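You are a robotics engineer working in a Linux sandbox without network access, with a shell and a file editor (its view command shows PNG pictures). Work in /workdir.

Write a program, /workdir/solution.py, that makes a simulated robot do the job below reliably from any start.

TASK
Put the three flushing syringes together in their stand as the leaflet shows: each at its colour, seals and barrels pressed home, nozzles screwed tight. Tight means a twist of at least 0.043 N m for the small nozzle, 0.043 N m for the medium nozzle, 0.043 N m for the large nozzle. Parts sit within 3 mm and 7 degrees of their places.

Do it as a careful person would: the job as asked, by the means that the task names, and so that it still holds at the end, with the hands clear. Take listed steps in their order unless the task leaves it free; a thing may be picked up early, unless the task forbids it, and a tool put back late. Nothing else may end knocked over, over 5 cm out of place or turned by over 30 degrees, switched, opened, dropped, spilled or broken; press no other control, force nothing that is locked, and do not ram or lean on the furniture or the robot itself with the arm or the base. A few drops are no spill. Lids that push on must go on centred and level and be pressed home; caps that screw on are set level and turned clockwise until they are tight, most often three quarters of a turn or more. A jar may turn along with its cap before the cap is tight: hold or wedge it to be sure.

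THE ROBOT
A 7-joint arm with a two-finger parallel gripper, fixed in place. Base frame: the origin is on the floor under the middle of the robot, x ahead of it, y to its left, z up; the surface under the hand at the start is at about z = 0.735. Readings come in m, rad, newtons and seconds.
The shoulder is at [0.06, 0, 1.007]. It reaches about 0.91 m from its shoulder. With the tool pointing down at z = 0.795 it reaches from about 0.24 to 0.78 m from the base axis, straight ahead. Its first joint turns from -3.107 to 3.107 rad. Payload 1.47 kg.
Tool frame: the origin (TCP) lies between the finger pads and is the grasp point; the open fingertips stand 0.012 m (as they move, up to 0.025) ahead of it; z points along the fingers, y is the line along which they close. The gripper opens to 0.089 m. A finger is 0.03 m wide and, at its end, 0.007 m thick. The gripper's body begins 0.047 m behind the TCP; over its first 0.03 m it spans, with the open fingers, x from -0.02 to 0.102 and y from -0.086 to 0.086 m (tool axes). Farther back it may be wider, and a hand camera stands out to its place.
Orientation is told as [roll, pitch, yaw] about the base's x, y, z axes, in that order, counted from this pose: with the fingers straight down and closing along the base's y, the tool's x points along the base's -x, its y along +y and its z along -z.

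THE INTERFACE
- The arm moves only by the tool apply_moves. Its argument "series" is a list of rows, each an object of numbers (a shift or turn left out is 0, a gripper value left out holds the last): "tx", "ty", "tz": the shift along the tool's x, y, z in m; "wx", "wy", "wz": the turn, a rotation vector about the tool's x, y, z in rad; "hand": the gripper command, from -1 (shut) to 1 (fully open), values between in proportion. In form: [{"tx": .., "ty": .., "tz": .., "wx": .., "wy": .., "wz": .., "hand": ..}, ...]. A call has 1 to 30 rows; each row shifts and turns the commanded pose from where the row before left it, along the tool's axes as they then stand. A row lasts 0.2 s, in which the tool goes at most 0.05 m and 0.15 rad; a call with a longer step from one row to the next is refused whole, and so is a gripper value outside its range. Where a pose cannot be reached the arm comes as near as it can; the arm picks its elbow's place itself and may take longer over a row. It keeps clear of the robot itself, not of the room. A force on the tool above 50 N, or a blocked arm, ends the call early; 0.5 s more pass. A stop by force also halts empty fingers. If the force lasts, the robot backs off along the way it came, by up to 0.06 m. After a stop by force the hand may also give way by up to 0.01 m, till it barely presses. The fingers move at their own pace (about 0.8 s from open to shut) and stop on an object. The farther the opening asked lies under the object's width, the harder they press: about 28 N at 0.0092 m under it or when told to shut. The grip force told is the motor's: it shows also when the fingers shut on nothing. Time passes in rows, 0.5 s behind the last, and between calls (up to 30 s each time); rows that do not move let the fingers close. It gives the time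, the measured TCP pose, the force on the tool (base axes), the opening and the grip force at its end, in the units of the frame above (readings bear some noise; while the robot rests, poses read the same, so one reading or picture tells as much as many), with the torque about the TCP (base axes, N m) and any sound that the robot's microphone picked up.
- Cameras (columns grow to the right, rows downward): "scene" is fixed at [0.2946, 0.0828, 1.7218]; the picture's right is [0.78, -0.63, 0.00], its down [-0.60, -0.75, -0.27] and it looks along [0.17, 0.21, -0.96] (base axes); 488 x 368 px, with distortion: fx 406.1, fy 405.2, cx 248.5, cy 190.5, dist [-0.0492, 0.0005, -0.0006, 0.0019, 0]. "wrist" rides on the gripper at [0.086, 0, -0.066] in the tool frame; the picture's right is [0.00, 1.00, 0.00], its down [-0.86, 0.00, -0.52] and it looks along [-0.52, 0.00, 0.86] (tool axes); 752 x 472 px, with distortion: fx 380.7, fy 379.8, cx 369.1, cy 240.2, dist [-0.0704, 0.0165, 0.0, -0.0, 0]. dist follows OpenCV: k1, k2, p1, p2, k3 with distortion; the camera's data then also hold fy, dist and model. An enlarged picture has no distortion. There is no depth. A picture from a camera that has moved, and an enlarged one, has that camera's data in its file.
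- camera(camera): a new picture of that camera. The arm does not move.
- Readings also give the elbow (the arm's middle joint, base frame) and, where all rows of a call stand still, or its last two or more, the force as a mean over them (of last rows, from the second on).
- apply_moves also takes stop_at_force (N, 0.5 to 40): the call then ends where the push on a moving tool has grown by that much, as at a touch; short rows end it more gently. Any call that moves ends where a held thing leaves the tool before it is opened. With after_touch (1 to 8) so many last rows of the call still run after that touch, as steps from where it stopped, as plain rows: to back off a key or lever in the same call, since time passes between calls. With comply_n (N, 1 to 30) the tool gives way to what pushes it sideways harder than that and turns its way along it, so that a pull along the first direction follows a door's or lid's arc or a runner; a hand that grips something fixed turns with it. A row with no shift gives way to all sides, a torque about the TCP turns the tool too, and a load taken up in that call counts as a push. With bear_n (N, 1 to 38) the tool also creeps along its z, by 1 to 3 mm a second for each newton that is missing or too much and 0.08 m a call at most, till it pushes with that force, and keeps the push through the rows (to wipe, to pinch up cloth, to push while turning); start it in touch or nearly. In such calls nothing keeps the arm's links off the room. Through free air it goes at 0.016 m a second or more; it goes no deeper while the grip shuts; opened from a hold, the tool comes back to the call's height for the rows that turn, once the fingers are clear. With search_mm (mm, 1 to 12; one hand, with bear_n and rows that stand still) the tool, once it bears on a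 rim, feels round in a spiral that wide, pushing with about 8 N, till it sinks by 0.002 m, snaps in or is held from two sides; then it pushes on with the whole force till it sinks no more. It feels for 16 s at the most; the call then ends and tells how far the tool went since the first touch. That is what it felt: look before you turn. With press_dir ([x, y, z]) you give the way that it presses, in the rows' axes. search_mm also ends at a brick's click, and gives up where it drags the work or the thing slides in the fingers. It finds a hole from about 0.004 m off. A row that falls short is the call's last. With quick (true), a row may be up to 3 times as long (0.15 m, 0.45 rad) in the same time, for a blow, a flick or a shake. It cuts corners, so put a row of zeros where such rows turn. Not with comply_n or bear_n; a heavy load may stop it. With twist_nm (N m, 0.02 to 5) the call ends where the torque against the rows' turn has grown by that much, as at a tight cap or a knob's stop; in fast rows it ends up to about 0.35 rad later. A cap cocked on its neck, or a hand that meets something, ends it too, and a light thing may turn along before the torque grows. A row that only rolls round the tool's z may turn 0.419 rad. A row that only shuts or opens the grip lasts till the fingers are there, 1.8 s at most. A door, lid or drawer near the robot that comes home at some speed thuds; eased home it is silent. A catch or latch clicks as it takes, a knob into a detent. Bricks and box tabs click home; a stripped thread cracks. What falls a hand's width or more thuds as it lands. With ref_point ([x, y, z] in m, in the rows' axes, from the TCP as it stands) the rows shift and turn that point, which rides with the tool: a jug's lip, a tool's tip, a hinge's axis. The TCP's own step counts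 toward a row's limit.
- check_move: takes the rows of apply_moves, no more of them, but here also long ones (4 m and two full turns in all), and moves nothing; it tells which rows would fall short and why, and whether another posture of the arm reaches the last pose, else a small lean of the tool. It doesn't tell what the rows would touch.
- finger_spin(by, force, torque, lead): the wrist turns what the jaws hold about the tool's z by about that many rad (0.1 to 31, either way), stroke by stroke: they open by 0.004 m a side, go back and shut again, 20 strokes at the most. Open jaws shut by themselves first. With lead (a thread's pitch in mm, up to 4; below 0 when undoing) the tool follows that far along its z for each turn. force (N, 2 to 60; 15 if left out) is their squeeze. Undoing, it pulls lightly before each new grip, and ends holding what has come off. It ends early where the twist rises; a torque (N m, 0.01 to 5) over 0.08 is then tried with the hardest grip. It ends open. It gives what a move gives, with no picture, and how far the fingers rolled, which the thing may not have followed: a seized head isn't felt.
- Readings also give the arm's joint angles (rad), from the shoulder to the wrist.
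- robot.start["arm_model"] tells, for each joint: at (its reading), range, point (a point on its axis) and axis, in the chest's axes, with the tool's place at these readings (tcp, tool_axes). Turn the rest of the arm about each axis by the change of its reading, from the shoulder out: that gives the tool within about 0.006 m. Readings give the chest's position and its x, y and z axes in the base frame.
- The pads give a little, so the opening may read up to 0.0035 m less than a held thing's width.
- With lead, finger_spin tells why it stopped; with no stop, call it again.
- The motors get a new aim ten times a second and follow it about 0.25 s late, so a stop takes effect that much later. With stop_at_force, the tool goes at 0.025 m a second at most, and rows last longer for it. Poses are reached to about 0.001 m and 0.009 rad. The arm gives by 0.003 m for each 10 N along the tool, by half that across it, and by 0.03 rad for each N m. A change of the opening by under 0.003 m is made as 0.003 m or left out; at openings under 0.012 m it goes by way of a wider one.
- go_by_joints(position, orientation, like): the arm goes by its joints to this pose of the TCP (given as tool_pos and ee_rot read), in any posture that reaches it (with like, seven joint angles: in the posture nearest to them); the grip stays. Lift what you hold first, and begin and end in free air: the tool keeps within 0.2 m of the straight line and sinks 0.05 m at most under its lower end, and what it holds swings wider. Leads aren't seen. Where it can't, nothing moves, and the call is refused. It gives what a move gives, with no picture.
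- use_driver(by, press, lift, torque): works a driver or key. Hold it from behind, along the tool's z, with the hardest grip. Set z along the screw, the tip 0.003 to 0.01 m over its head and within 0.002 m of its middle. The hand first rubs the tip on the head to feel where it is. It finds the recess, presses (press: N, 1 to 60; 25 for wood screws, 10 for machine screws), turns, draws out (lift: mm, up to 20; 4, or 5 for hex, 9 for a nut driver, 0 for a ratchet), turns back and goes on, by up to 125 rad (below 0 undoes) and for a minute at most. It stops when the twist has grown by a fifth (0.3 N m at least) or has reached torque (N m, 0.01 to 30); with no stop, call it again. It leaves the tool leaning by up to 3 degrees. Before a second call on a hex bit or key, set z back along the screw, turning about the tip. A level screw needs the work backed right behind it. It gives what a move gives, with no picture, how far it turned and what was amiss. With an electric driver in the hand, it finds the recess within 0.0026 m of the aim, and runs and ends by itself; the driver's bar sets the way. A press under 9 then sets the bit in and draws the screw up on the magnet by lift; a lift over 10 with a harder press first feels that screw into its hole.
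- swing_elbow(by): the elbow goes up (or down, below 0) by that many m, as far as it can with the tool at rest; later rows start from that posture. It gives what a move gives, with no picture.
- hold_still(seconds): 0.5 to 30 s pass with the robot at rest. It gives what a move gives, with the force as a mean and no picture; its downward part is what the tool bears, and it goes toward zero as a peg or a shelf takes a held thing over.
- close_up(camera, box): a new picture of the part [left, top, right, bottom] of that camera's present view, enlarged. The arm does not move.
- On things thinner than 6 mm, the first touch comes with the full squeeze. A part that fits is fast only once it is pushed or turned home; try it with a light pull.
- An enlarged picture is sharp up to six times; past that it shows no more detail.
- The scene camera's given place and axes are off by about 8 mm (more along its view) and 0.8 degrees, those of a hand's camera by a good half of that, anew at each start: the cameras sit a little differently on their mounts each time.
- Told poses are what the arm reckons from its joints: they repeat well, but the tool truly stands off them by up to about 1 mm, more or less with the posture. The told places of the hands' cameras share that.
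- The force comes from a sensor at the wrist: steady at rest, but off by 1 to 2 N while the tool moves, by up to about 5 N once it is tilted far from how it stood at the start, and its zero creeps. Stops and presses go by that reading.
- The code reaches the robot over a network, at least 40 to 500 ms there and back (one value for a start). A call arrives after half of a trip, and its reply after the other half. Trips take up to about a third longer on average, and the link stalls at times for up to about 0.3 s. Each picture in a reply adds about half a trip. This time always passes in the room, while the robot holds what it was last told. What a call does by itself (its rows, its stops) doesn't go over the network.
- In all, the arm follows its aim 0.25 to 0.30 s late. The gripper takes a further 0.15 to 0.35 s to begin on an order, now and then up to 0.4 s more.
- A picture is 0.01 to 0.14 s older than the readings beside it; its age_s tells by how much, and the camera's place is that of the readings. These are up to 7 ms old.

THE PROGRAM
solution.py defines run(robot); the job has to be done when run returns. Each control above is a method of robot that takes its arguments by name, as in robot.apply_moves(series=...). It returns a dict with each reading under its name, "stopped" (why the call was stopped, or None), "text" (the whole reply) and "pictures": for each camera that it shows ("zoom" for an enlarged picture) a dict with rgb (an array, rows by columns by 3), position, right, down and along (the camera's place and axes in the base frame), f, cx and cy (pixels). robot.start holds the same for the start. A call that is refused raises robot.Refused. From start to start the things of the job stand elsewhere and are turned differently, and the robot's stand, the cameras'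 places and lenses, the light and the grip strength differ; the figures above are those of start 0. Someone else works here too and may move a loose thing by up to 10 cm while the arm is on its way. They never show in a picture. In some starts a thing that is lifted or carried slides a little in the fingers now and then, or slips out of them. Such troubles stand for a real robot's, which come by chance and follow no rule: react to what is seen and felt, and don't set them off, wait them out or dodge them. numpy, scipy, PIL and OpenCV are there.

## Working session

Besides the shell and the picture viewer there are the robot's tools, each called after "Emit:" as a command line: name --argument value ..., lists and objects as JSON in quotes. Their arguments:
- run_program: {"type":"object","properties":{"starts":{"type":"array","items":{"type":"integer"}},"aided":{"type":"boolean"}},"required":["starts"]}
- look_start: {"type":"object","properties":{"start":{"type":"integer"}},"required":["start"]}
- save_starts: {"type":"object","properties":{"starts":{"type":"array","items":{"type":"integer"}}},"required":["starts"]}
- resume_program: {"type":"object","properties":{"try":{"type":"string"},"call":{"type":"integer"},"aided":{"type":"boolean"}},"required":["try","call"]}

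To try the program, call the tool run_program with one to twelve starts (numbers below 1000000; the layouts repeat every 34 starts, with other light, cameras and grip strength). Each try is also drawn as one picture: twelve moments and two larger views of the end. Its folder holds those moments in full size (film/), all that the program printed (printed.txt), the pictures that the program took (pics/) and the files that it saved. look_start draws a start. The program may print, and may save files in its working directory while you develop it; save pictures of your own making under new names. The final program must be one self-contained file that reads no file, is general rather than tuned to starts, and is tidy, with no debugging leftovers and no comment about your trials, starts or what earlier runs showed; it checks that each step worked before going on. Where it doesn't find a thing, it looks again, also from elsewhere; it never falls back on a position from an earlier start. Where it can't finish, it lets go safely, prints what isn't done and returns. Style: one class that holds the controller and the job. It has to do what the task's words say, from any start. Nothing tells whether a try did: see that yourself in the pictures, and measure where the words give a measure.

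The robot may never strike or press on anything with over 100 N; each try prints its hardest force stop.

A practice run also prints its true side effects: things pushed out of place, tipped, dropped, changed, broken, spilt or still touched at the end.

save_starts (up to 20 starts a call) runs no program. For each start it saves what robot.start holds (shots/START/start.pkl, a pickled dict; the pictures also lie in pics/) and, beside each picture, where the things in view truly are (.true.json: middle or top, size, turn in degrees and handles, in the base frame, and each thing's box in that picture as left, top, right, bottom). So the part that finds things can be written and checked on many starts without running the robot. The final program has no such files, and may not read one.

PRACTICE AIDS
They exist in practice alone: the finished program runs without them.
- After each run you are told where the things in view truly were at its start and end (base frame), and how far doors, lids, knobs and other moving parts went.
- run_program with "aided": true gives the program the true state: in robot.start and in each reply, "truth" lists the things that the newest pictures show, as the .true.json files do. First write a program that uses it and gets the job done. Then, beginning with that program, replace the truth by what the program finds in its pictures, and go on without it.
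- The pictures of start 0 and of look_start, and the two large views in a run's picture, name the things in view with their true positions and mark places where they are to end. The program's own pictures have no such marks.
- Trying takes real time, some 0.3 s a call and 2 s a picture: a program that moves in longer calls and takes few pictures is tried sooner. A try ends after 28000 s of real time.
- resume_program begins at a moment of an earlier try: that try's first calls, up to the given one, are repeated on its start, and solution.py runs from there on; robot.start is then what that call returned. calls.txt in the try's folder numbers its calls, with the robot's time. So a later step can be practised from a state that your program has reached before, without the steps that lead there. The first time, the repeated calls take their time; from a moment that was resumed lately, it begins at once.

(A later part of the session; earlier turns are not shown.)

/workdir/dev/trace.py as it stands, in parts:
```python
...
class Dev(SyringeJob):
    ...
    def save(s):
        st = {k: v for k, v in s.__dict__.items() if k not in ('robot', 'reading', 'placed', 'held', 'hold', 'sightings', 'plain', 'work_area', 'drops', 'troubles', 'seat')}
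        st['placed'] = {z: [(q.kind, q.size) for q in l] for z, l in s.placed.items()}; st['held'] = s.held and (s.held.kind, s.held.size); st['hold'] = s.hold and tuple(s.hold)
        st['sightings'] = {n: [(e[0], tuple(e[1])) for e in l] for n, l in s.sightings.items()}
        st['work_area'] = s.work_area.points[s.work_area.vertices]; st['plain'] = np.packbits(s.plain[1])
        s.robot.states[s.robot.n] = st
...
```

View /workdir/dev/last58.png

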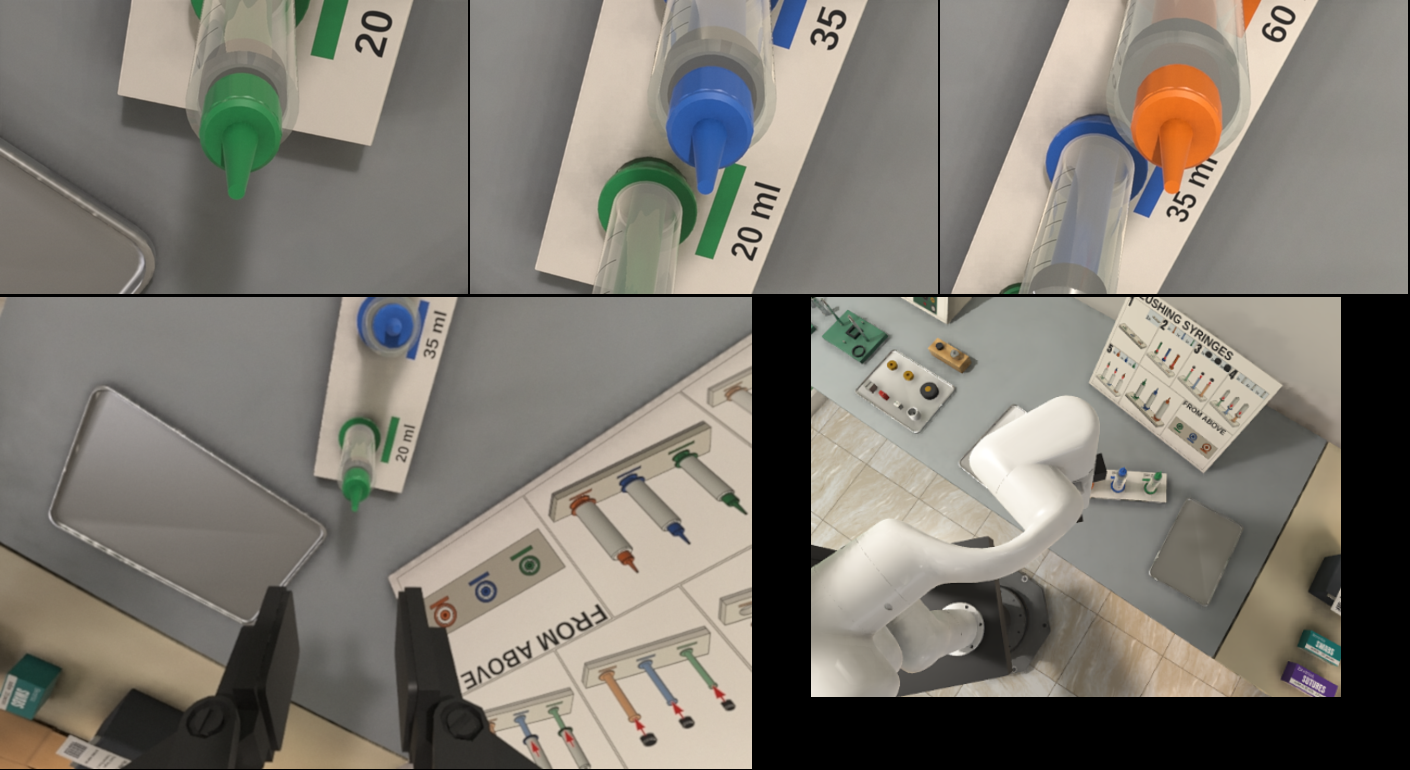

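Emit:
run_program --starts '[32,33,1700,1703,1706,1708,1710,1712,1714,1716,1718,1719]'

```text
start 32: the program ran to its end; ended at 945 s after 690 calls; force stops 0; side effects: none; picture: runs/037_start32/film.png
truly, at the start (base frame, m): syringe stand middle [0.378, 0.332, 0.745], turned -99.0 degrees; small plunger middle [0.145, 0.621, 0.789], turned -49.0 degrees; medium plunger middle [0.088, 0.572, 0.795], turned -49.0 degrees; large plunger middle [0.201, 0.67, 0.801], turned -49.0 degrees; small seal middle [0.254, 0.61, 0.745], turned -49.0 degrees; small barrel middle [0.559, 0.078, 0.788], turned -39.0 degrees; small nozzle middle [0.545, 0.185, 0.758], turned -39.0 degrees; medium seal middle [0.197, 0.561, 0.745], turned -49.0 degrees; medium barrel middle [0.653, 0.195, 0.793], turned -39.0 degrees; medium nozzle middle [0.499, 0.127, 0.758], turned -39.0 degrees; large seal middle [0.141, 0.511, 0.745], turned -49.0 degrees; large barrel middle [0.606, 0.137, 0.8], turned -39.0 degrees; large nozzle middle [0.592, 0.244, 0.758], turned -39.0 degrees; barrel tray middle [0.577, 0.16, 0.739], turned -39.0 degrees
truly, at the end (base frame, m): syringe stand middle [0.378, 0.332, 0.745], turned -99.0 degrees; small plunger middle [0.398, 0.414, 0.793], turned -91.0 degrees; medium plunger middle [0.385, 0.33, 0.799], turned -93.0 degrees; large plunger middle [0.372, 0.246, 0.805], turned -89.0 degrees; small seal middle [0.398, 0.414, 0.844], turned -81.0 degrees; small barrel middle [0.398, 0.414, 0.815], turned -8.0 degrees; small nozzle middle [0.398, 0.414, 0.874], turned -13.0 degrees; medium seal middle [0.385, 0.33, 0.855], turned -84.0 degrees; medium barrel middle [0.385, 0.33, 0.82], turned -16.0 degrees; medium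 nozzle middle [0.385, 0.33, 0.885], turned -14.0 degrees; large seal middle [0.372, 0.246, 0.868], turned -93.0 degrees; large barrel middle [0.372, 0.246, 0.827], turned -16.0 degrees; large nozzle middle [0.372, 0.246, 0.898], turned -27.0 degrees; barrel tray middle [0.577, 0.16, 0.739], turned -39.0 degrees
All three syringes are put together.

start 33: the program ran to its end; ended at 825 s after 657 calls; force stops 0; side effects: none; picture: runs/037_start33/film.png
truly, at the start (base frame, m): syringe stand middle [0.446, 0.241, 0.745], turned -126.0 degrees; small plunger middle [0.303, 0.486, 0.789], turned -72.0 degrees; medium plunger middle [0.232, 0.463, 0.795], turned -72.0 degrees; large plunger middle [0.375, 0.51, 0.801], turned -72.0 degrees; small seal middle [0.399, 0.433, 0.745], turned -72.0 degrees; small barrel middle [0.596, 0.044, 0.788], turned -41.0 degrees; small nozzle middle [0.586, 0.152, 0.758], turned -41.0 degrees; medium seal middle [0.328, 0.41, 0.745], turned -72.0 degrees; medium barrel middle [0.694, 0.157, 0.793], turned -41.0 degrees; medium nozzle middle [0.537, 0.095, 0.758], turned -41.0 degrees; large seal middle [0.257, 0.387, 0.745], turned -72.0 degrees; large barrel middle [0.645, 0.1, 0.8], turned -41.0 degrees; large nozzle middle [0.636, 0.208, 0.758], turned -41.0 degrees; barrel tray middle [0.616, 0.125, 0.739], turned -41.0 degrees
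truly, at the end (base frame, m): syringe stand middle [0.446, 0.241, 0.745], turned -126.0 degrees; small plunger middle [0.502, 0.305, 0.793], turned -110.0 degrees; medium plunger middle [0.451, 0.237, 0.799], turned -115.0 degrees; large plunger middle [0.401, 0.168, 0.805], turned -108.0 degrees; small seal middle [0.502, 0.305, 0.844], turned -99.0 degrees; small barrel middle [0.502, 0.305, 0.815], turned -22.0 degrees; small nozzle middle [0.502, 0.306, 0.874], turned -27.0 degrees; medium seal middle [0.451, 0.237, 0.855], turned -102.0 degrees; medium barrel middle [0.451, 0.237, 0.82], turned -29.0 degrees; medium nozzle middle [0.451, 0.237, 0.885], turned -23.0 degrees; large seal middle [0.401, 0.168, 0.868], turned -111.0 degrees; large barrel middle [0.401, 0.168, 0.827], turned -29.0 degrees; large nozzle middle [0.401, 0.168, 0.898], turned -33.0 degrees; barrel tray middle [0.616, 0.125, 0.739], turned -41.0 degrees; plunger tray middle [0.316, 0.448, 0.739], turned -72.0 degrees
All three syringes are put together.

start 1700: the program ran to its end; ended at 747 s after 716 calls; force stops 0; side effects: none; picture: runs/037_start1700/film.png
truly, at the start (base frame, m): syringe stand middle [0.441, 0.338, 0.745], turned -158.0 degrees; small plunger middle [0.303, 0.555, 0.789], turned -41.0 degrees; medium plunger middle [0.254, 0.498, 0.795], turned -41.0 degrees; large plunger middle [0.352, 0.612, 0.801], turned -41.0 degrees; small seal middle [0.412, 0.559, 0.745], turned -41.0 degrees; small barrel middle [0.6, 0.075, 0.788], turned -49.0 degrees; small nozzle middle [0.606, 0.183, 0.758], turned -49.0 degrees; medium seal middle [0.363, 0.503, 0.745], turned -41.0 degrees; medium barrel middle [0.714, 0.173, 0.793], turned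 -49.0 degrees; medium nozzle middle [0.549, 0.135, 0.758], turned -49.0 degrees; large seal middle [0.315, 0.446, 0.745], turned -41.0 degrees; large barrel middle [0.657, 0.124, 0.8], turned -49.0 degrees; large nozzle middle [0.663, 0.232, 0.758], turned -49.0 degrees; barrel tray middle [0.632, 0.153, 0.739], turned -49.0 degrees
truly, at the end (base frame, m): syringe stand middle [0.441, 0.338, 0.745], turned -158.0 degrees; small plunger middle [0.523, 0.362, 0.793], turned -75.0 degrees; medium plunger middle [0.443, 0.33, 0.799], turned -80.0 degrees; large plunger middle [0.364, 0.299, 0.805], turned -66.0 degrees; small barrel middle [0.522, 0.362, 0.815], turned -27.0 degrees; small nozzle middle [0.523, 0.362, 0.874], turned -34.0 degrees; medium seal middle [0.443, 0.33, 0.855], turned -70.0 degrees; medium barrel middle [0.443, 0.33, 0.82], turned -35.0 degrees; medium nozzle middle [0.443, 0.33, 0.885], turned -33.0 degrees; large seal middle [0.364, 0.299, 0.868], turned -62.0 degrees; large barrel middle [0.364, 0.299, 0.827], turned -22.0 degrees; large nozzle middle [0.364, 0.299, 0.898], turned -42.0 degrees; plunger tray middle [0.333, 0.529, 0.739], turned -41.0 degrees; barrel tray middle [0.632, 0.153, 0.739], turned -49.0 degrees
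All three syringes are put together.

start 1703: the program ran to its end; ended at 704 s after 687 calls; force stops 0; side effects: none; picture: runs/037_start1703/film.png
truly, at the start (base frame, m): syringe stand middle [0.436, 0.372, 0.745], turned -104.0 degrees; small plunger middle [0.232, 0.544, 0.789], turned -52.0 degrees; medium plunger middle [0.173, 0.498, 0.795], turned -52.0 degrees; large plunger middle [0.291, 0.59, 0.801], turned -52.0 degrees; small seal middle [0.341, 0.527, 0.745], turned -52.0 degrees; small barrel middle [0.597, 0.095, 0.788], turned -38.0 degrees; small nozzle middle [0.581, 0.203, 0.758], turned -38.0 degrees; medium seal middle [0.282, 0.481, 0.745], turned -52.0 degrees; medium barrel middle [0.689, 0.214, 0.793], turned -38.0 degrees; medium nozzle middle [0.535, 0.143, 0.758], turned -38.0 degrees; large seal middle [0.222, 0.435, 0.745], turned -52.0 degrees; large barrel middle [0.643, 0.155, 0.8], turned -38.0 degrees; large nozzle middle [0.627, 0.262, 0.758], turned -38.0 degrees; barrel tray middle [0.613, 0.178, 0.739], turned -38.0 degrees
truly, at the end (base frame, m): syringe stand middle [0.436, 0.372, 0.745], turned -104.0 degrees; small plunger middle [0.464, 0.452, 0.793], turned -80.0 degrees; medium plunger middle [0.443, 0.369, 0.799], turned -87.0 degrees; large plunger middle [0.422, 0.287, 0.805], turned -87.0 degrees; small seal middle [0.464, 0.452, 0.844], turned -70.0 degrees; small barrel middle [0.464, 0.452, 0.815], turned -3.0 degrees; small nozzle middle [0.464, 0.452, 0.874], turned -10.0 degrees; medium seal middle [0.443, 0.369, 0.855], turned -75.0 degrees; medium barrel middle [0.443, 0.369, 0.82], turned -18.0 degrees; medium nozzle middle [0.443, 0.369, 0.885], turned -12.0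 degrees; large seal middle [0.422, 0.287, 0.868], turned -87.0 degrees; large barrel middle [0.422, 0.287, 0.827], turned -21.0 degrees; large nozzle middle [0.422, 0.287, 0.898], turned -30.0 degrees; plunger tray middle [0.257, 0.513, 0.739], turned -52.0 degrees; barrel tray middle [0.613, 0.178, 0.739], turned -38.0 degrees
All three syringes are put together.

start 1706: the program ran to its end; ended at 780 s after 721 calls; force stops 0; side effects: none; picture: runs/037_start1706/film.png
truly, at the start (base frame, m): syringe stand middle [0.549, 0.399, 0.745], turned 108.0 degrees; small plunger middle [0.308, 0.573, 0.789], turned -49.0 degrees; medium plunger middle [0.251, 0.524, 0.795], turned -49.0 degrees; large plunger middle [0.364, 0.622, 0.801], turned -49.0 degrees; small seal middle [0.417, 0.561, 0.745], turned -49.0 degrees; small barrel middle [0.706, 0.052, 0.788], turned -33.0 degrees; small nozzle middle [0.681, 0.157, 0.758], turned -33.0 degrees; medium seal middle [0.36, 0.512, 0.745], turned -49.0 degrees; medium barrel middle [0.787, 0.179, 0.793], turned -33.0 degrees; medium nozzle middle [0.64, 0.094, 0.758], turned -33.0 degrees; large seal middle [0.303, 0.463, 0.745], turned -49.0 degrees; large barrel middle [0.746, 0.115, 0.8], turned -33.0 degrees; large nozzle middle [0.721, 0.221, 0.758], turned -33.0 degrees; barrel tray middle [0.714, 0.136, 0.739], turned -33.0 degrees
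truly, at the end (base frame, m): syringe stand middle [0.549, 0.399, 0.745], turned 108.0 degrees; small plunger middle [0.567, 0.316, 0.793], turned -86.0 degrees; medium plunger middle [0.541, 0.397, 0.799], turned -82.0 degrees; large plunger middle [0.514, 0.477, 0.805], turned -67.0 degrees; small seal middle [0.567, 0.316, 0.844], turned -90.0 degrees; small barrel middle [0.567, 0.316, 0.815], turned -12.0 degrees; small nozzle middle [0.567, 0.316, 0.873], turned -26.0 degrees; medium seal middle [0.541, 0.397, 0.855], turned -73.0 degrees; medium barrel middle [0.541, 0.397, 0.82], turned -16.0 degrees; medium nozzle middle [0.541, 0.397, 0.885], turned 0.0 degrees; large seal middle [0.514, 0.477, 0.868], turned -66.0 degrees; large barrel middle [0.514, 0.477, 0.827], turned 3.0 degrees; large nozzle middle [0.514, 0.477, 0.898], turned 9.0 degrees; plunger tray middle [0.334, 0.543, 0.739], turned -49.0 degrees
All three syringes are put together.

start 1708: the program ran to its end; ended at 734 s after 661 calls; force stops 0; side effects: none; picture: runs/037_start1708/film.png
truly, at the start (base frame, m): syringe stand middle [0.472, 0.433, 0.745], turned 134.0 degrees; small plunger middle [0.184, 0.561, 0.789], turned -38.0 degrees; medium plunger middle [0.138, 0.502, 0.795], turned -38.0 degrees; large plunger middle [0.231, 0.62, 0.801], turned -38.0 degrees; small seal middle [0.293, 0.57, 0.745], turned -38.0 degrees; small barrel middle [0.558, 0.096, 0.788], turned -62.0 degrees; small nozzle middle [0.588, 0.2, 0.758], turned -62.0 degrees; medium seal middle [0.247, 0.511, 0.745], turned -38.0 degrees; medium barrel middle [0.691, 0.167, 0.793], turned -62.0 degrees; medium nozzle middle [0.522, 0.165, 0.758], turned -62.0 degrees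; large seal middle [0.2, 0.453, 0.745], turned -38.0 degrees; large barrel middle [0.625, 0.131, 0.8], turned -62.0 degrees; large nozzle middle [0.654, 0.236, 0.758], turned -62.0 degrees; plunger tray middle [0.215, 0.536, 0.739], turned -38.0 degrees
truly, at the end (base frame, m): syringe stand middle [0.472, 0.433, 0.745], turned 134.0 degrees; small plunger middle [0.525, 0.367, 0.793], turned -86.0 degrees; medium plunger middle [0.465, 0.427, 0.799], turned -75.0 degrees; large plunger middle [0.406, 0.488, 0.805], turned -67.0 degrees; small seal middle [0.525, 0.367, 0.844], turned -78.0 degrees; small barrel middle [0.525, 0.367, 0.815], turned -52.0 degrees; small nozzle middle [0.525, 0.367, 0.873], turned -56.0 degrees; medium seal middle [0.465, 0.427, 0.855], turned -66.0 degrees; medium barrel middle [0.465, 0.427, 0.82], turned -34.0 degrees; medium nozzle middle [0.465, 0.427, 0.885], turned -37.0 degrees; large seal middle [0.406, 0.488, 0.868], turned -66.0 degrees; large barrel middle [0.406, 0.488, 0.827], turned -31.0 degrees; large nozzle middle [0.406, 0.488, 0.898], turned -40.0 degrees; plunger tray middle [0.215, 0.536, 0.739], turned -38.0 degrees; barrel tray middle [0.607, 0.165, 0.739], turned -62.0 degrees
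All three syringes are put together.

start 1710: the program ran to its end; ended at 763 s after 725 calls; force stops 0; side effects: none; picture: runs/037_start1710/film.png
truly, at the start (base frame, m): syringe stand middle [0.549, 0.348, 0.745], turned 163.0 degrees; small plunger middle [0.349, 0.57, 0.789], turned -41.0 degrees; medium plunger middle [0.3, 0.513, 0.795], turned -41.0 degrees; large plunger middle [0.398, 0.627, 0.801], turned -41.0 degrees; small seal middle [0.459, 0.575, 0.745], turned -41.0 degrees; small barrel middle [0.679, 0.066, 0.788], turned -41.0 degrees; small nozzle middle [0.669, 0.174, 0.758], turned -41.0 degrees; medium seal middle [0.41, 0.518, 0.745], turned -41.0 degrees; medium barrel middle [0.777, 0.179, 0.793], turned -41.0 degrees; medium nozzle middle [0.62, 0.118, 0.758], turned -41.0 degrees; large seal middle [0.361, 0.461, 0.745], turned -41.0 degrees; large barrel middle [0.728, 0.123, 0.8], turned -41.0 degrees; large nozzle middle [0.719, 0.231, 0.758], turned -41.0 degrees; barrel tray middle [0.7, 0.148, 0.739], turned -41.0 degrees
truly, at the end (base frame, m): syringe stand middle [0.549, 0.348, 0.745], turned 163.0 degrees; small plunger middle [0.627, 0.315, 0.793], turned -87.0 degrees; medium plunger middle [0.546, 0.34, 0.799], turned -77.0 degrees; large plunger middle [0.465, 0.365, 0.805], turned -64.0 degrees; small seal middle [0.627, 0.315, 0.844], turned -76.0 degrees; small barrel middle [0.627, 0.315, 0.815], turned -28.0 degrees; small nozzle middle [0.627, 0.315, 0.874], turned -33.0 degrees; medium seal middle [0.546, 0.34, 0.855], turned -68.0 degrees; medium barrel middle [0.546, 0.34, 0.82], turned -28.0 degrees; medium nozzle middle [0.546, 0.34, 0.885], turned -19.0 degrees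; large seal middle [0.465, 0.365, 0.868], turned -57.0 degrees; large barrel middle [0.465, 0.365, 0.827], turned -13.0 degrees; large nozzle middle [0.465, 0.365, 0.898], turned -81.0 degrees
All three syringes are put together.

start 1712: the program ran to its end; ended at 789 s after 703 calls; force stops 0; side effects: none; picture: runs/037_start1712/film.png
truly, at the start (base frame, m): syringe stand middle [0.502, 0.292, 0.745], turned 164.0 degrees; small plunger middle [0.282, 0.562, 0.789], turned -22.0 degrees; medium plunger middle [0.254, 0.493, 0.795], turned -22.0 degrees; large plunger middle [0.311, 0.631, 0.801], turned -22.0 degrees; small seal middle [0.385, 0.601, 0.745], turned -22.0 degrees; small barrel middle [0.696, 0.064, 0.788], turned -45.0 degrees; small nozzle middle [0.694, 0.172, 0.758], turned -45.0 degrees; medium seal middle [0.356, 0.532, 0.745], turned -22.0 degrees; medium barrel middle [0.802, 0.17, 0.793], turned -45.0 degrees; medium nozzle middle [0.641, 0.119, 0.758], turned -45.0 degrees; large seal middle [0.328, 0.462, 0.745], turned -22.0 degrees; large barrel middle [0.749, 0.117, 0.8], turned -45.0 degrees; large nozzle middle [0.746, 0.225, 0.758], turned -45.0 degrees; plunger tray middle [0.319, 0.547, 0.739], turned -22.0 degrees; barrel tray middle [0.722, 0.144, 0.739], turned -45.0 degrees
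truly, at the end (base frame, m): syringe stand middle [0.502, 0.292, 0.745], turned 164.0 degrees; small plunger middle [0.581, 0.261, 0.793], turned -59.0 degrees; medium plunger middle [0.499, 0.284, 0.799], turned -65.0 degrees; large plunger middle [0.417, 0.308, 0.805], turned -50.0 degrees; small seal middle [0.581, 0.261, 0.844], turned -125.0 degrees; small barrel middle [0.581, 0.261, 0.815], turned -31.0 degrees; small nozzle middle [0.581, 0.261, 0.874], turned -12.0 degrees; medium seal middle [0.499, 0.284, 0.855], turned -128.0 degrees; medium barrel middle [0.499, 0.284, 0.82], turned -30.0 degrees; medium nozzle middle [0.499, 0.284, 0.885], turned -24.0 degrees; large seal middle [0.417, 0.308, 0.868], turned -42.0 degrees; large barrel middle [0.417, 0.308, 0.827], turned -13.0 degrees; large nozzle middle [0.417, 0.308, 0.898], turned -21.0 degrees
All three syringes are put together.

start 1714: the program ran to its end; ended at 947 s after 667 calls; force stops 0; side effects: none; picture: runs/037_start1714/film.png
truly, at the start (base frame, m): syringe stand middle [0.455, 0.344, 0.745], turned 111.0 degrees; small plunger middle [0.185, 0.495, 0.789], turned -50.0 degrees; medium plunger middle [0.127, 0.446, 0.795], turned -50.0 degrees; large plunger middle [0.242, 0.543, 0.801], turned -50.0 degrees; small seal middle [0.293, 0.482, 0.745], turned -50.0 degrees; small barrel middle [0.609, 0.05, 0.788], turned -69.0 degrees; small nozzle middle [0.651, 0.149, 0.758], turned -69.0 degrees; medium seal middle [0.236, 0.434, 0.745], turned -50.0 degrees; medium barrel middle [0.749, 0.104, 0.793], turned -69.0 degrees; medium nozzle middle [0.581, 0.122, 0.758], turned -69.0 degrees; large seal middle [0.179, 0.385, 0.745], turned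 -50.0 degrees; large barrel middle [0.679, 0.077, 0.8], turned -69.0 degrees; large nozzle middle [0.721, 0.176, 0.758], turned -69.0 degrees; plunger tray middle [0.21, 0.464, 0.739], turned -50.0 degrees
truly, at the end (base frame, m): syringe stand middle [0.455, 0.344, 0.745], turned 111.0 degrees; small plunger middle [0.477, 0.261, 0.793], turned -104.0 degrees; medium plunger middle [0.446, 0.341, 0.799], turned -95.0 degrees; large plunger middle [0.416, 0.421, 0.805], turned -79.0 degrees; small seal middle [0.477, 0.261, 0.844], turned -93.0 degrees; small barrel middle [0.477, 0.261, 0.815], turned -53.0 degrees; small nozzle middle [0.477, 0.261, 0.874], turned -59.0 degrees; medium seal middle [0.446, 0.341, 0.855], turned -83.0 degrees; medium barrel middle [0.446, 0.341, 0.82], turned -43.0 degrees; medium nozzle middle [0.446, 0.341, 0.885], turned -45.0 degrees; large seal middle [0.416, 0.421, 0.868], turned -76.0 degrees; large barrel middle [0.416, 0.421, 0.827], turned -27.0 degrees; large nozzle middle [0.416, 0.421, 0.898], turned -35.0 degrees; plunger tray middle [0.21, 0.464, 0.739], turned -50.0 degrees
All three syringes are put together.

start 1716: the program ran to its end; ended at 979 s after 682 calls; force stops 0; side effects: none; picture: runs/037_start1716/film.png
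truly, at the start (base frame, m): syringe stand middle [0.477, 0.333, 0.745], turned -172.0 degrees; small plunger middle [0.25, 0.506, 0.789], turned -36.0 degrees; medium plunger middle [0.206, 0.445, 0.795], turned -36.0 degrees; large plunger middle [0.294, 0.567, 0.801], turned -36.0 degrees; small seal middle [0.359, 0.52, 0.745], turned -36.0 degrees; small barrel middle [0.673, 0.086, 0.788], turned -52.0 degrees; small nozzle middle [0.685, 0.194, 0.758], turned -52.0 degrees; medium seal middle [0.315, 0.459, 0.745], turned -36.0 degrees; medium barrel middle [0.792, 0.178, 0.793], turned -52.0 degrees; medium nozzle middle [0.625, 0.148, 0.758], turned -52.0 degrees; large seal middle [0.271, 0.399, 0.745], turned -36.0 degrees; large barrel middle [0.732, 0.132, 0.8], turned -52.0 degrees; large nozzle middle [0.744, 0.24, 0.758], turned -52.0 degrees; plunger tray middle [0.282, 0.483, 0.739], turned -36.0 degrees
truly, at the end (base frame, m): syringe stand middle [0.477, 0.333, 0.745], turned -172.0 degrees; small plunger middle [0.561, 0.338, 0.793], turned -82.0 degrees; medium plunger middle [0.477, 0.326, 0.799], turned -74.0 degrees; large plunger middle [0.393, 0.312, 0.805], turned -74.0 degrees; small seal middle [0.561, 0.338, 0.844], turned -71.0 degrees; small barrel middle [0.561, 0.338, 0.815], turned -36.0 degrees; small nozzle middle [0.561, 0.338, 0.874], turned -29.0 degrees; medium seal middle [0.477, 0.326, 0.855], turned -61.0 degrees; medium barrel middle [0.477, 0.326, 0.82], turned -32.0 degrees; medium nozzle middle [0.477, 0.326, 0.885], turned -28.0 degrees; large seal middle [0.393, 0.312, 0.868], turned -68.0 degrees; large barrel middle [0.393, 0.312, 0.827], turned -30.0 degrees; large nozzle middle [0.393, 0.312, 0.898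], turned -41.0 degrees; plunger tray middle [0.282, 0.483, 0.739], turned -36.0 degrees
All three syringes are put together.

start 1718: the program ran to its end; ended at 727 s after 684 calls; force stops 0; side effects: none; picture: runs/037_start1718/film.png
truly, at the start (base frame, m): syringe stand middle [0.372, 0.408, 0.745], turned -122.0 degrees; small plunger middle [0.242, 0.655, 0.789], turned -48.0 degrees; medium plunger middle [0.187, 0.605, 0.795], turned -48.0 degrees; large plunger middle [0.298, 0.706, 0.801], turned -48.0 degrees; small seal middle [0.351, 0.647, 0.745], turned -48.0 degrees; small barrel middle [0.529, 0.219, 0.788], turned -61.0 degrees; small nozzle middle [0.556, 0.323, 0.758], turned -61.0 degrees; medium seal middle [0.296, 0.596, 0.745], turned -48.0 degrees; medium barrel middle [0.659, 0.292, 0.793], turned -61.0 degrees; medium nozzle middle [0.49, 0.287, 0.758], turned -61.0 degrees; large seal middle [0.241, 0.546, 0.745], turned -48.0 degrees; large barrel middle [0.594, 0.255, 0.8], turned -61.0 degrees; large nozzle middle [0.621, 0.36, 0.758], turned -61.0 degrees
truly, at the end (base frame, m): syringe stand middle [0.372, 0.408, 0.745], turned -122.0 degrees; small plunger middle [0.423, 0.476, 0.793], turned -70.0 degrees; medium plunger middle [0.378, 0.403, 0.799], turned -73.0 degrees; large plunger middle [0.333, 0.331, 0.805], turned -63.0 degrees; small seal middle [0.423, 0.476, 0.844], turned -62.0 degrees; small barrel middle [0.423, 0.476, 0.815], turned -35.0 degrees; small nozzle middle [0.423, 0.476, 0.874], turned -37.0 degrees; medium seal middle [0.378, 0.403, 0.855], turned -64.0 degrees; medium barrel middle [0.378, 0.403, 0.82], turned -37.0 degrees; medium nozzle middle [0.378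, 0.403, 0.885], turned -43.0 degrees; large seal middle [0.333, 0.331, 0.868], turned -64.0 degrees; large barrel middle [0.333, 0.331, 0.827], turned -33.0 degrees; large nozzle middle [0.333, 0.331, 0.898], turned -39.0 degrees; barrel tray middle [0.575, 0.288, 0.739], turned -61.0 degrees
All three syringes are put together.

start 1719: the program ran to its end; ended at 715 s after 687 calls; force stops 0; side effects: none; picture: runs/037_start1719/film.png
truly, at the start (base frame, m): syringe stand middle [0.488, 0.401, 0.745], turned 83.0 degrees; small plunger middle [0.24, 0.593, 0.789], turned -11.0 degrees; medium plunger middle [0.225, 0.519, 0.795], turned -11.0 degrees; large plunger middle [0.254, 0.666, 0.801], turned -11.0 degrees; small seal middle [0.333, 0.65, 0.745], turned -11.0 degrees; small barrel middle [0.633, 0.108, 0.788], turned -50.0 degrees; small nozzle middle [0.64, 0.216, 0.758], turned -50.0 degrees; medium seal middle [0.318, 0.577, 0.745], turned -11.0 degrees; medium barrel middle [0.748, 0.204, 0.793], turned -50.0 degrees; medium nozzle middle [0.583, 0.167, 0.758], turned -50.0 degrees; large seal middle [0.303, 0.503, 0.745], turned -11.0 degrees; large barrel middle [0.691, 0.156, 0.8], turned -50.0 degrees; large nozzle middle [0.698, 0.264, 0.758], turned -50.0 degrees; plunger tray middle [0.279, 0.585, 0.739], turned -11.0 degrees
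truly, at the end (base frame, m): syringe stand middle [0.488, 0.401, 0.745], turned 83.0 degrees; small plunger middle [0.468, 0.318, 0.793], turned -52.0 degrees; medium plunger middle [0.479, 0.401, 0.799], turned -53.0 degrees; large plunger middle [0.489, 0.486, 0.805], turned -38.0 degrees; small seal middle [0.468, 0.318, 0.844], turned -46.0 degrees; small barrel middle [0.468, 0.318, 0.815], turned -29.0 degrees; small nozzle middle [0.469, 0.318, 0.874], turned -37.0 degrees; medium seal middle [0.479, 0.401, 0.855], turned -47.0 degrees; medium barrel middle [0.479, 0.401, 0.82], turned -35.0 degrees; medium nozzle middle [0.479, 0.401, 0.885], turned -37.0 degrees; large seal middle [0.489, 0.486, 0.868], turned -30.0 degrees; large barrel middle [0.489, 0.486, 0.827], turned -16.0 degrees; large nozzle middle [0.489, 0.486, 0.898], turned -25.0 degrees
All three syringes are put together.
```

```bash
cd /workdir; cat runs/036_start*/printed.txt runs/037_start*/printed.txt | sort | uniq -c; ls runs/037_start1700; python3 - <<'E'
import glob
from PIL import Image, ImageDraw
ds=sorted(glob.glob('runs/037_start*'),key=lambda d:int(d.split('start')[1]))
im=Image.new('RGB',(6*250,6*160))
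for n,d in enumerate(ds):
    z=sorted(glob.glob(d+'/pics/*_zoom.png'))[-3:]
    for k,f in enumerate(z):
        i=Image.open(f).convert('RGB'); i.thumbnail((248,158)); im.paste(i,(250*(k+3*(n%2)),160*(n//2)))
    ImageDraw.Draw(im).text((750*(n%2)+3,160*(n//2)+3),d.split('start')[1],fill='yellow')
im.save('dev/last037.png')
E
cmp solution.py dev/core.py && echo same; grep -nE "open\(|pickle|truth|import os|start [0-9]|trial |TODO" solution.py; awk 'length>120' solution.py | wc -l
```

```text
     24 All three syringes are put together.
calls.txt
film
film.png
pics
printed.txt
solution.py
same
0
```

View /workdir/dev/last037.png

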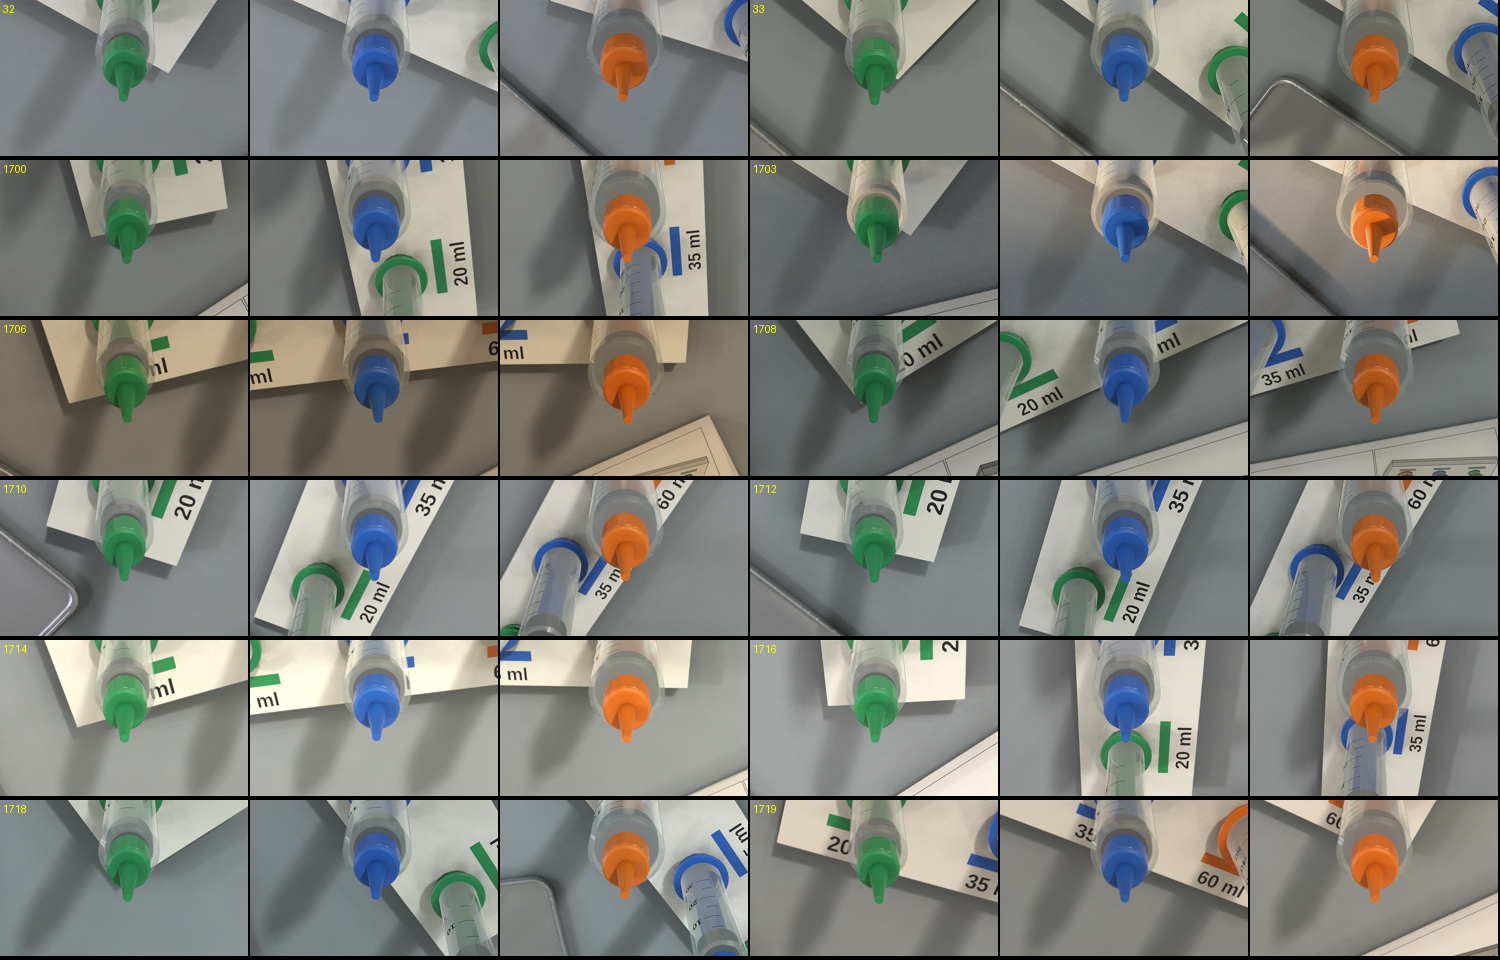

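View /workdir/runs/037_start1700/film.png

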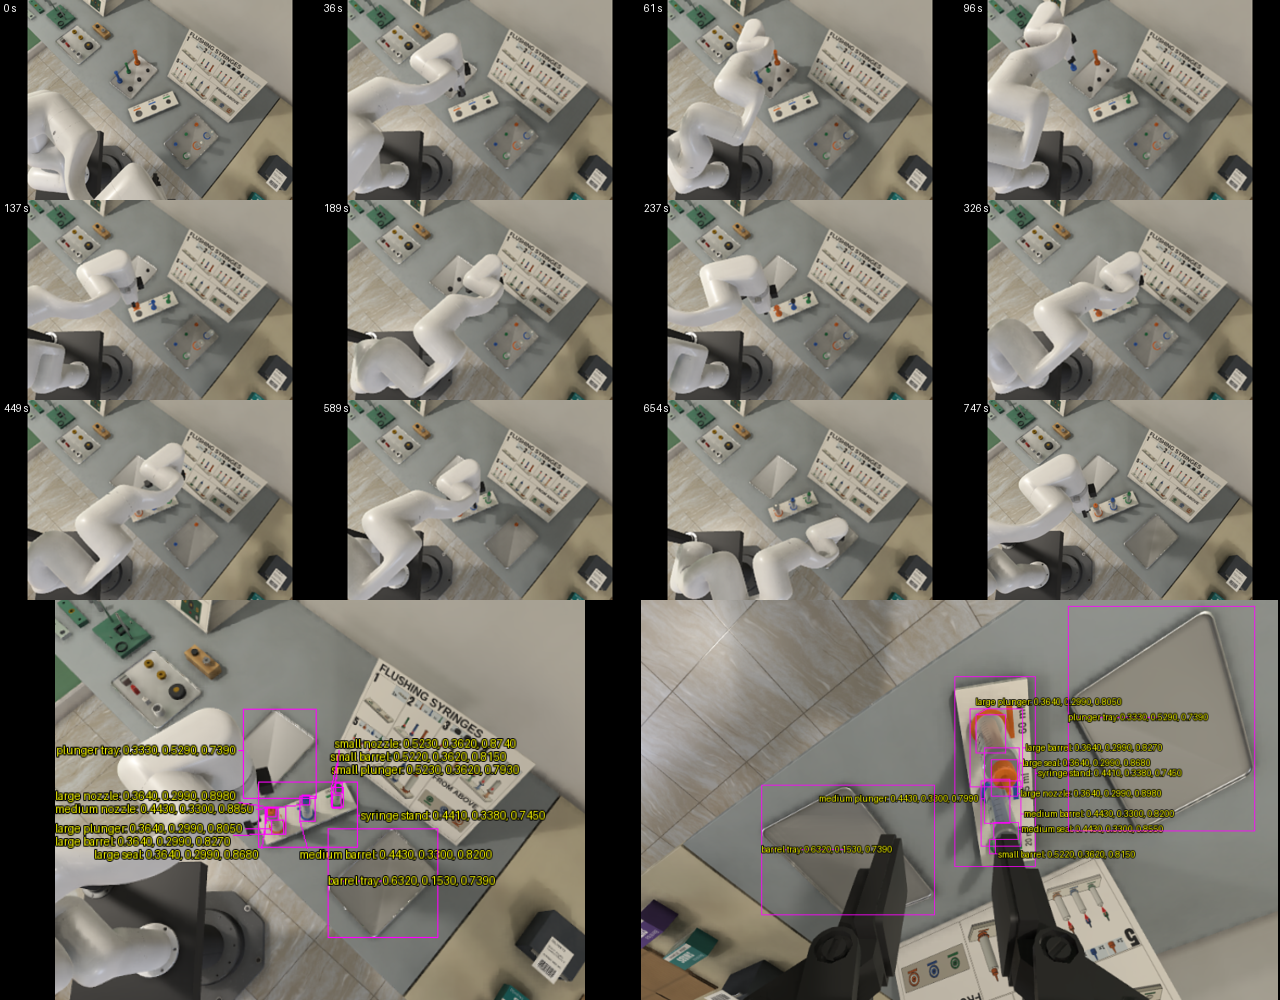

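```bash
cd /workdir; python3 - <<'E'
import numpy as np
# stand x, y, turn; true end xy of the small, medium, large nozzle (from the run replies)
R={54:(.361,.336,5,.275,.336,.359,.343,.444,.351),55:(.392,.373,41,.322,.323,.386,.379,.451,.434),56:(.367,.324,-173,.452,.327,.367,.316,.283,.305),
57:(.479,.235,-57,.439,.311,.485,.239,.531,.168),58:(.523,.285,165,.603,.255,.521,.277,.438,.299),59:(.428,.295,-26,.354,.339,.43,.302,.507,.265),
60:(.498,.345,-39,.437,.405,.502,.351,.568,.298),61:(.437,.294,108,.454,.211,.429,.292,.403,.373),62:(.506,.421,-91,.514,.506,.513,.421,.512,.335),
63:(.44,.417,-124,.493,.483,.446,.412,.399,.341),64:(.53,.314,71,.495,.236,.522,.317,.549,.397),65:(.35,.333,80,.327,.25,.341,.333,.355,.417),
32:(.378,.332,-99,.398,.414,.385,.33,.372,.246),33:(.446,.241,-126,.502,.306,.451,.237,.401,.168),1700:(.441,.338,-158,.523,.362,.443,.33,.364,.299),
1703:(.436,.372,-104,.464,.452,.443,.369,.422,.287),1706:(.549,.399,108,.567,.316,.541,.397,.514,.477),1708:(.472,.433,134,.525,.367,.465,.427,.406,.488),
1710:(.549,.348,163,.627,.315,.546,.34,.465,.365),1712:(.502,.292,164,.581,.261,.499,.284,.417,.308),1714:(.455,.344,111,.477,.261,.446,.341,.416,.421),
1716:(.477,.333,-172,.561,.338,.477,.326,.393,.312),1718:(.372,.408,-122,.423,.476,.378,.403,.333,.331),1719:(.488,.401,83,.469,.318,.479,.401,.489,.486)}
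E=[]
for s,(x,y,a,*p) in R.items():
    a=np.radians(a); u=np.array([np.cos(a),np.sin(a)]); v=np.array([-u[1],u[0]])
    E.append([1000*np.linalg.norm(np.array(p[2*i:2*i+2])-([x,y]+(i-1)*.085*u+.008*v)) for i in range(3)])
E=np.array(E); print(len(E),'tries; offset from socket mm: mean %.1f max %.1f'%(E.mean(),E.max()))
E
for d in runs/036_start* runs/037_start*; do cmp -s $d/solution.py solution.py || echo differs $d; done; ls
```

```text
24 tries; offset from socket mm: mean 1.0 max 2.2
dev
pics
runs
shots
solution.py
start0
```

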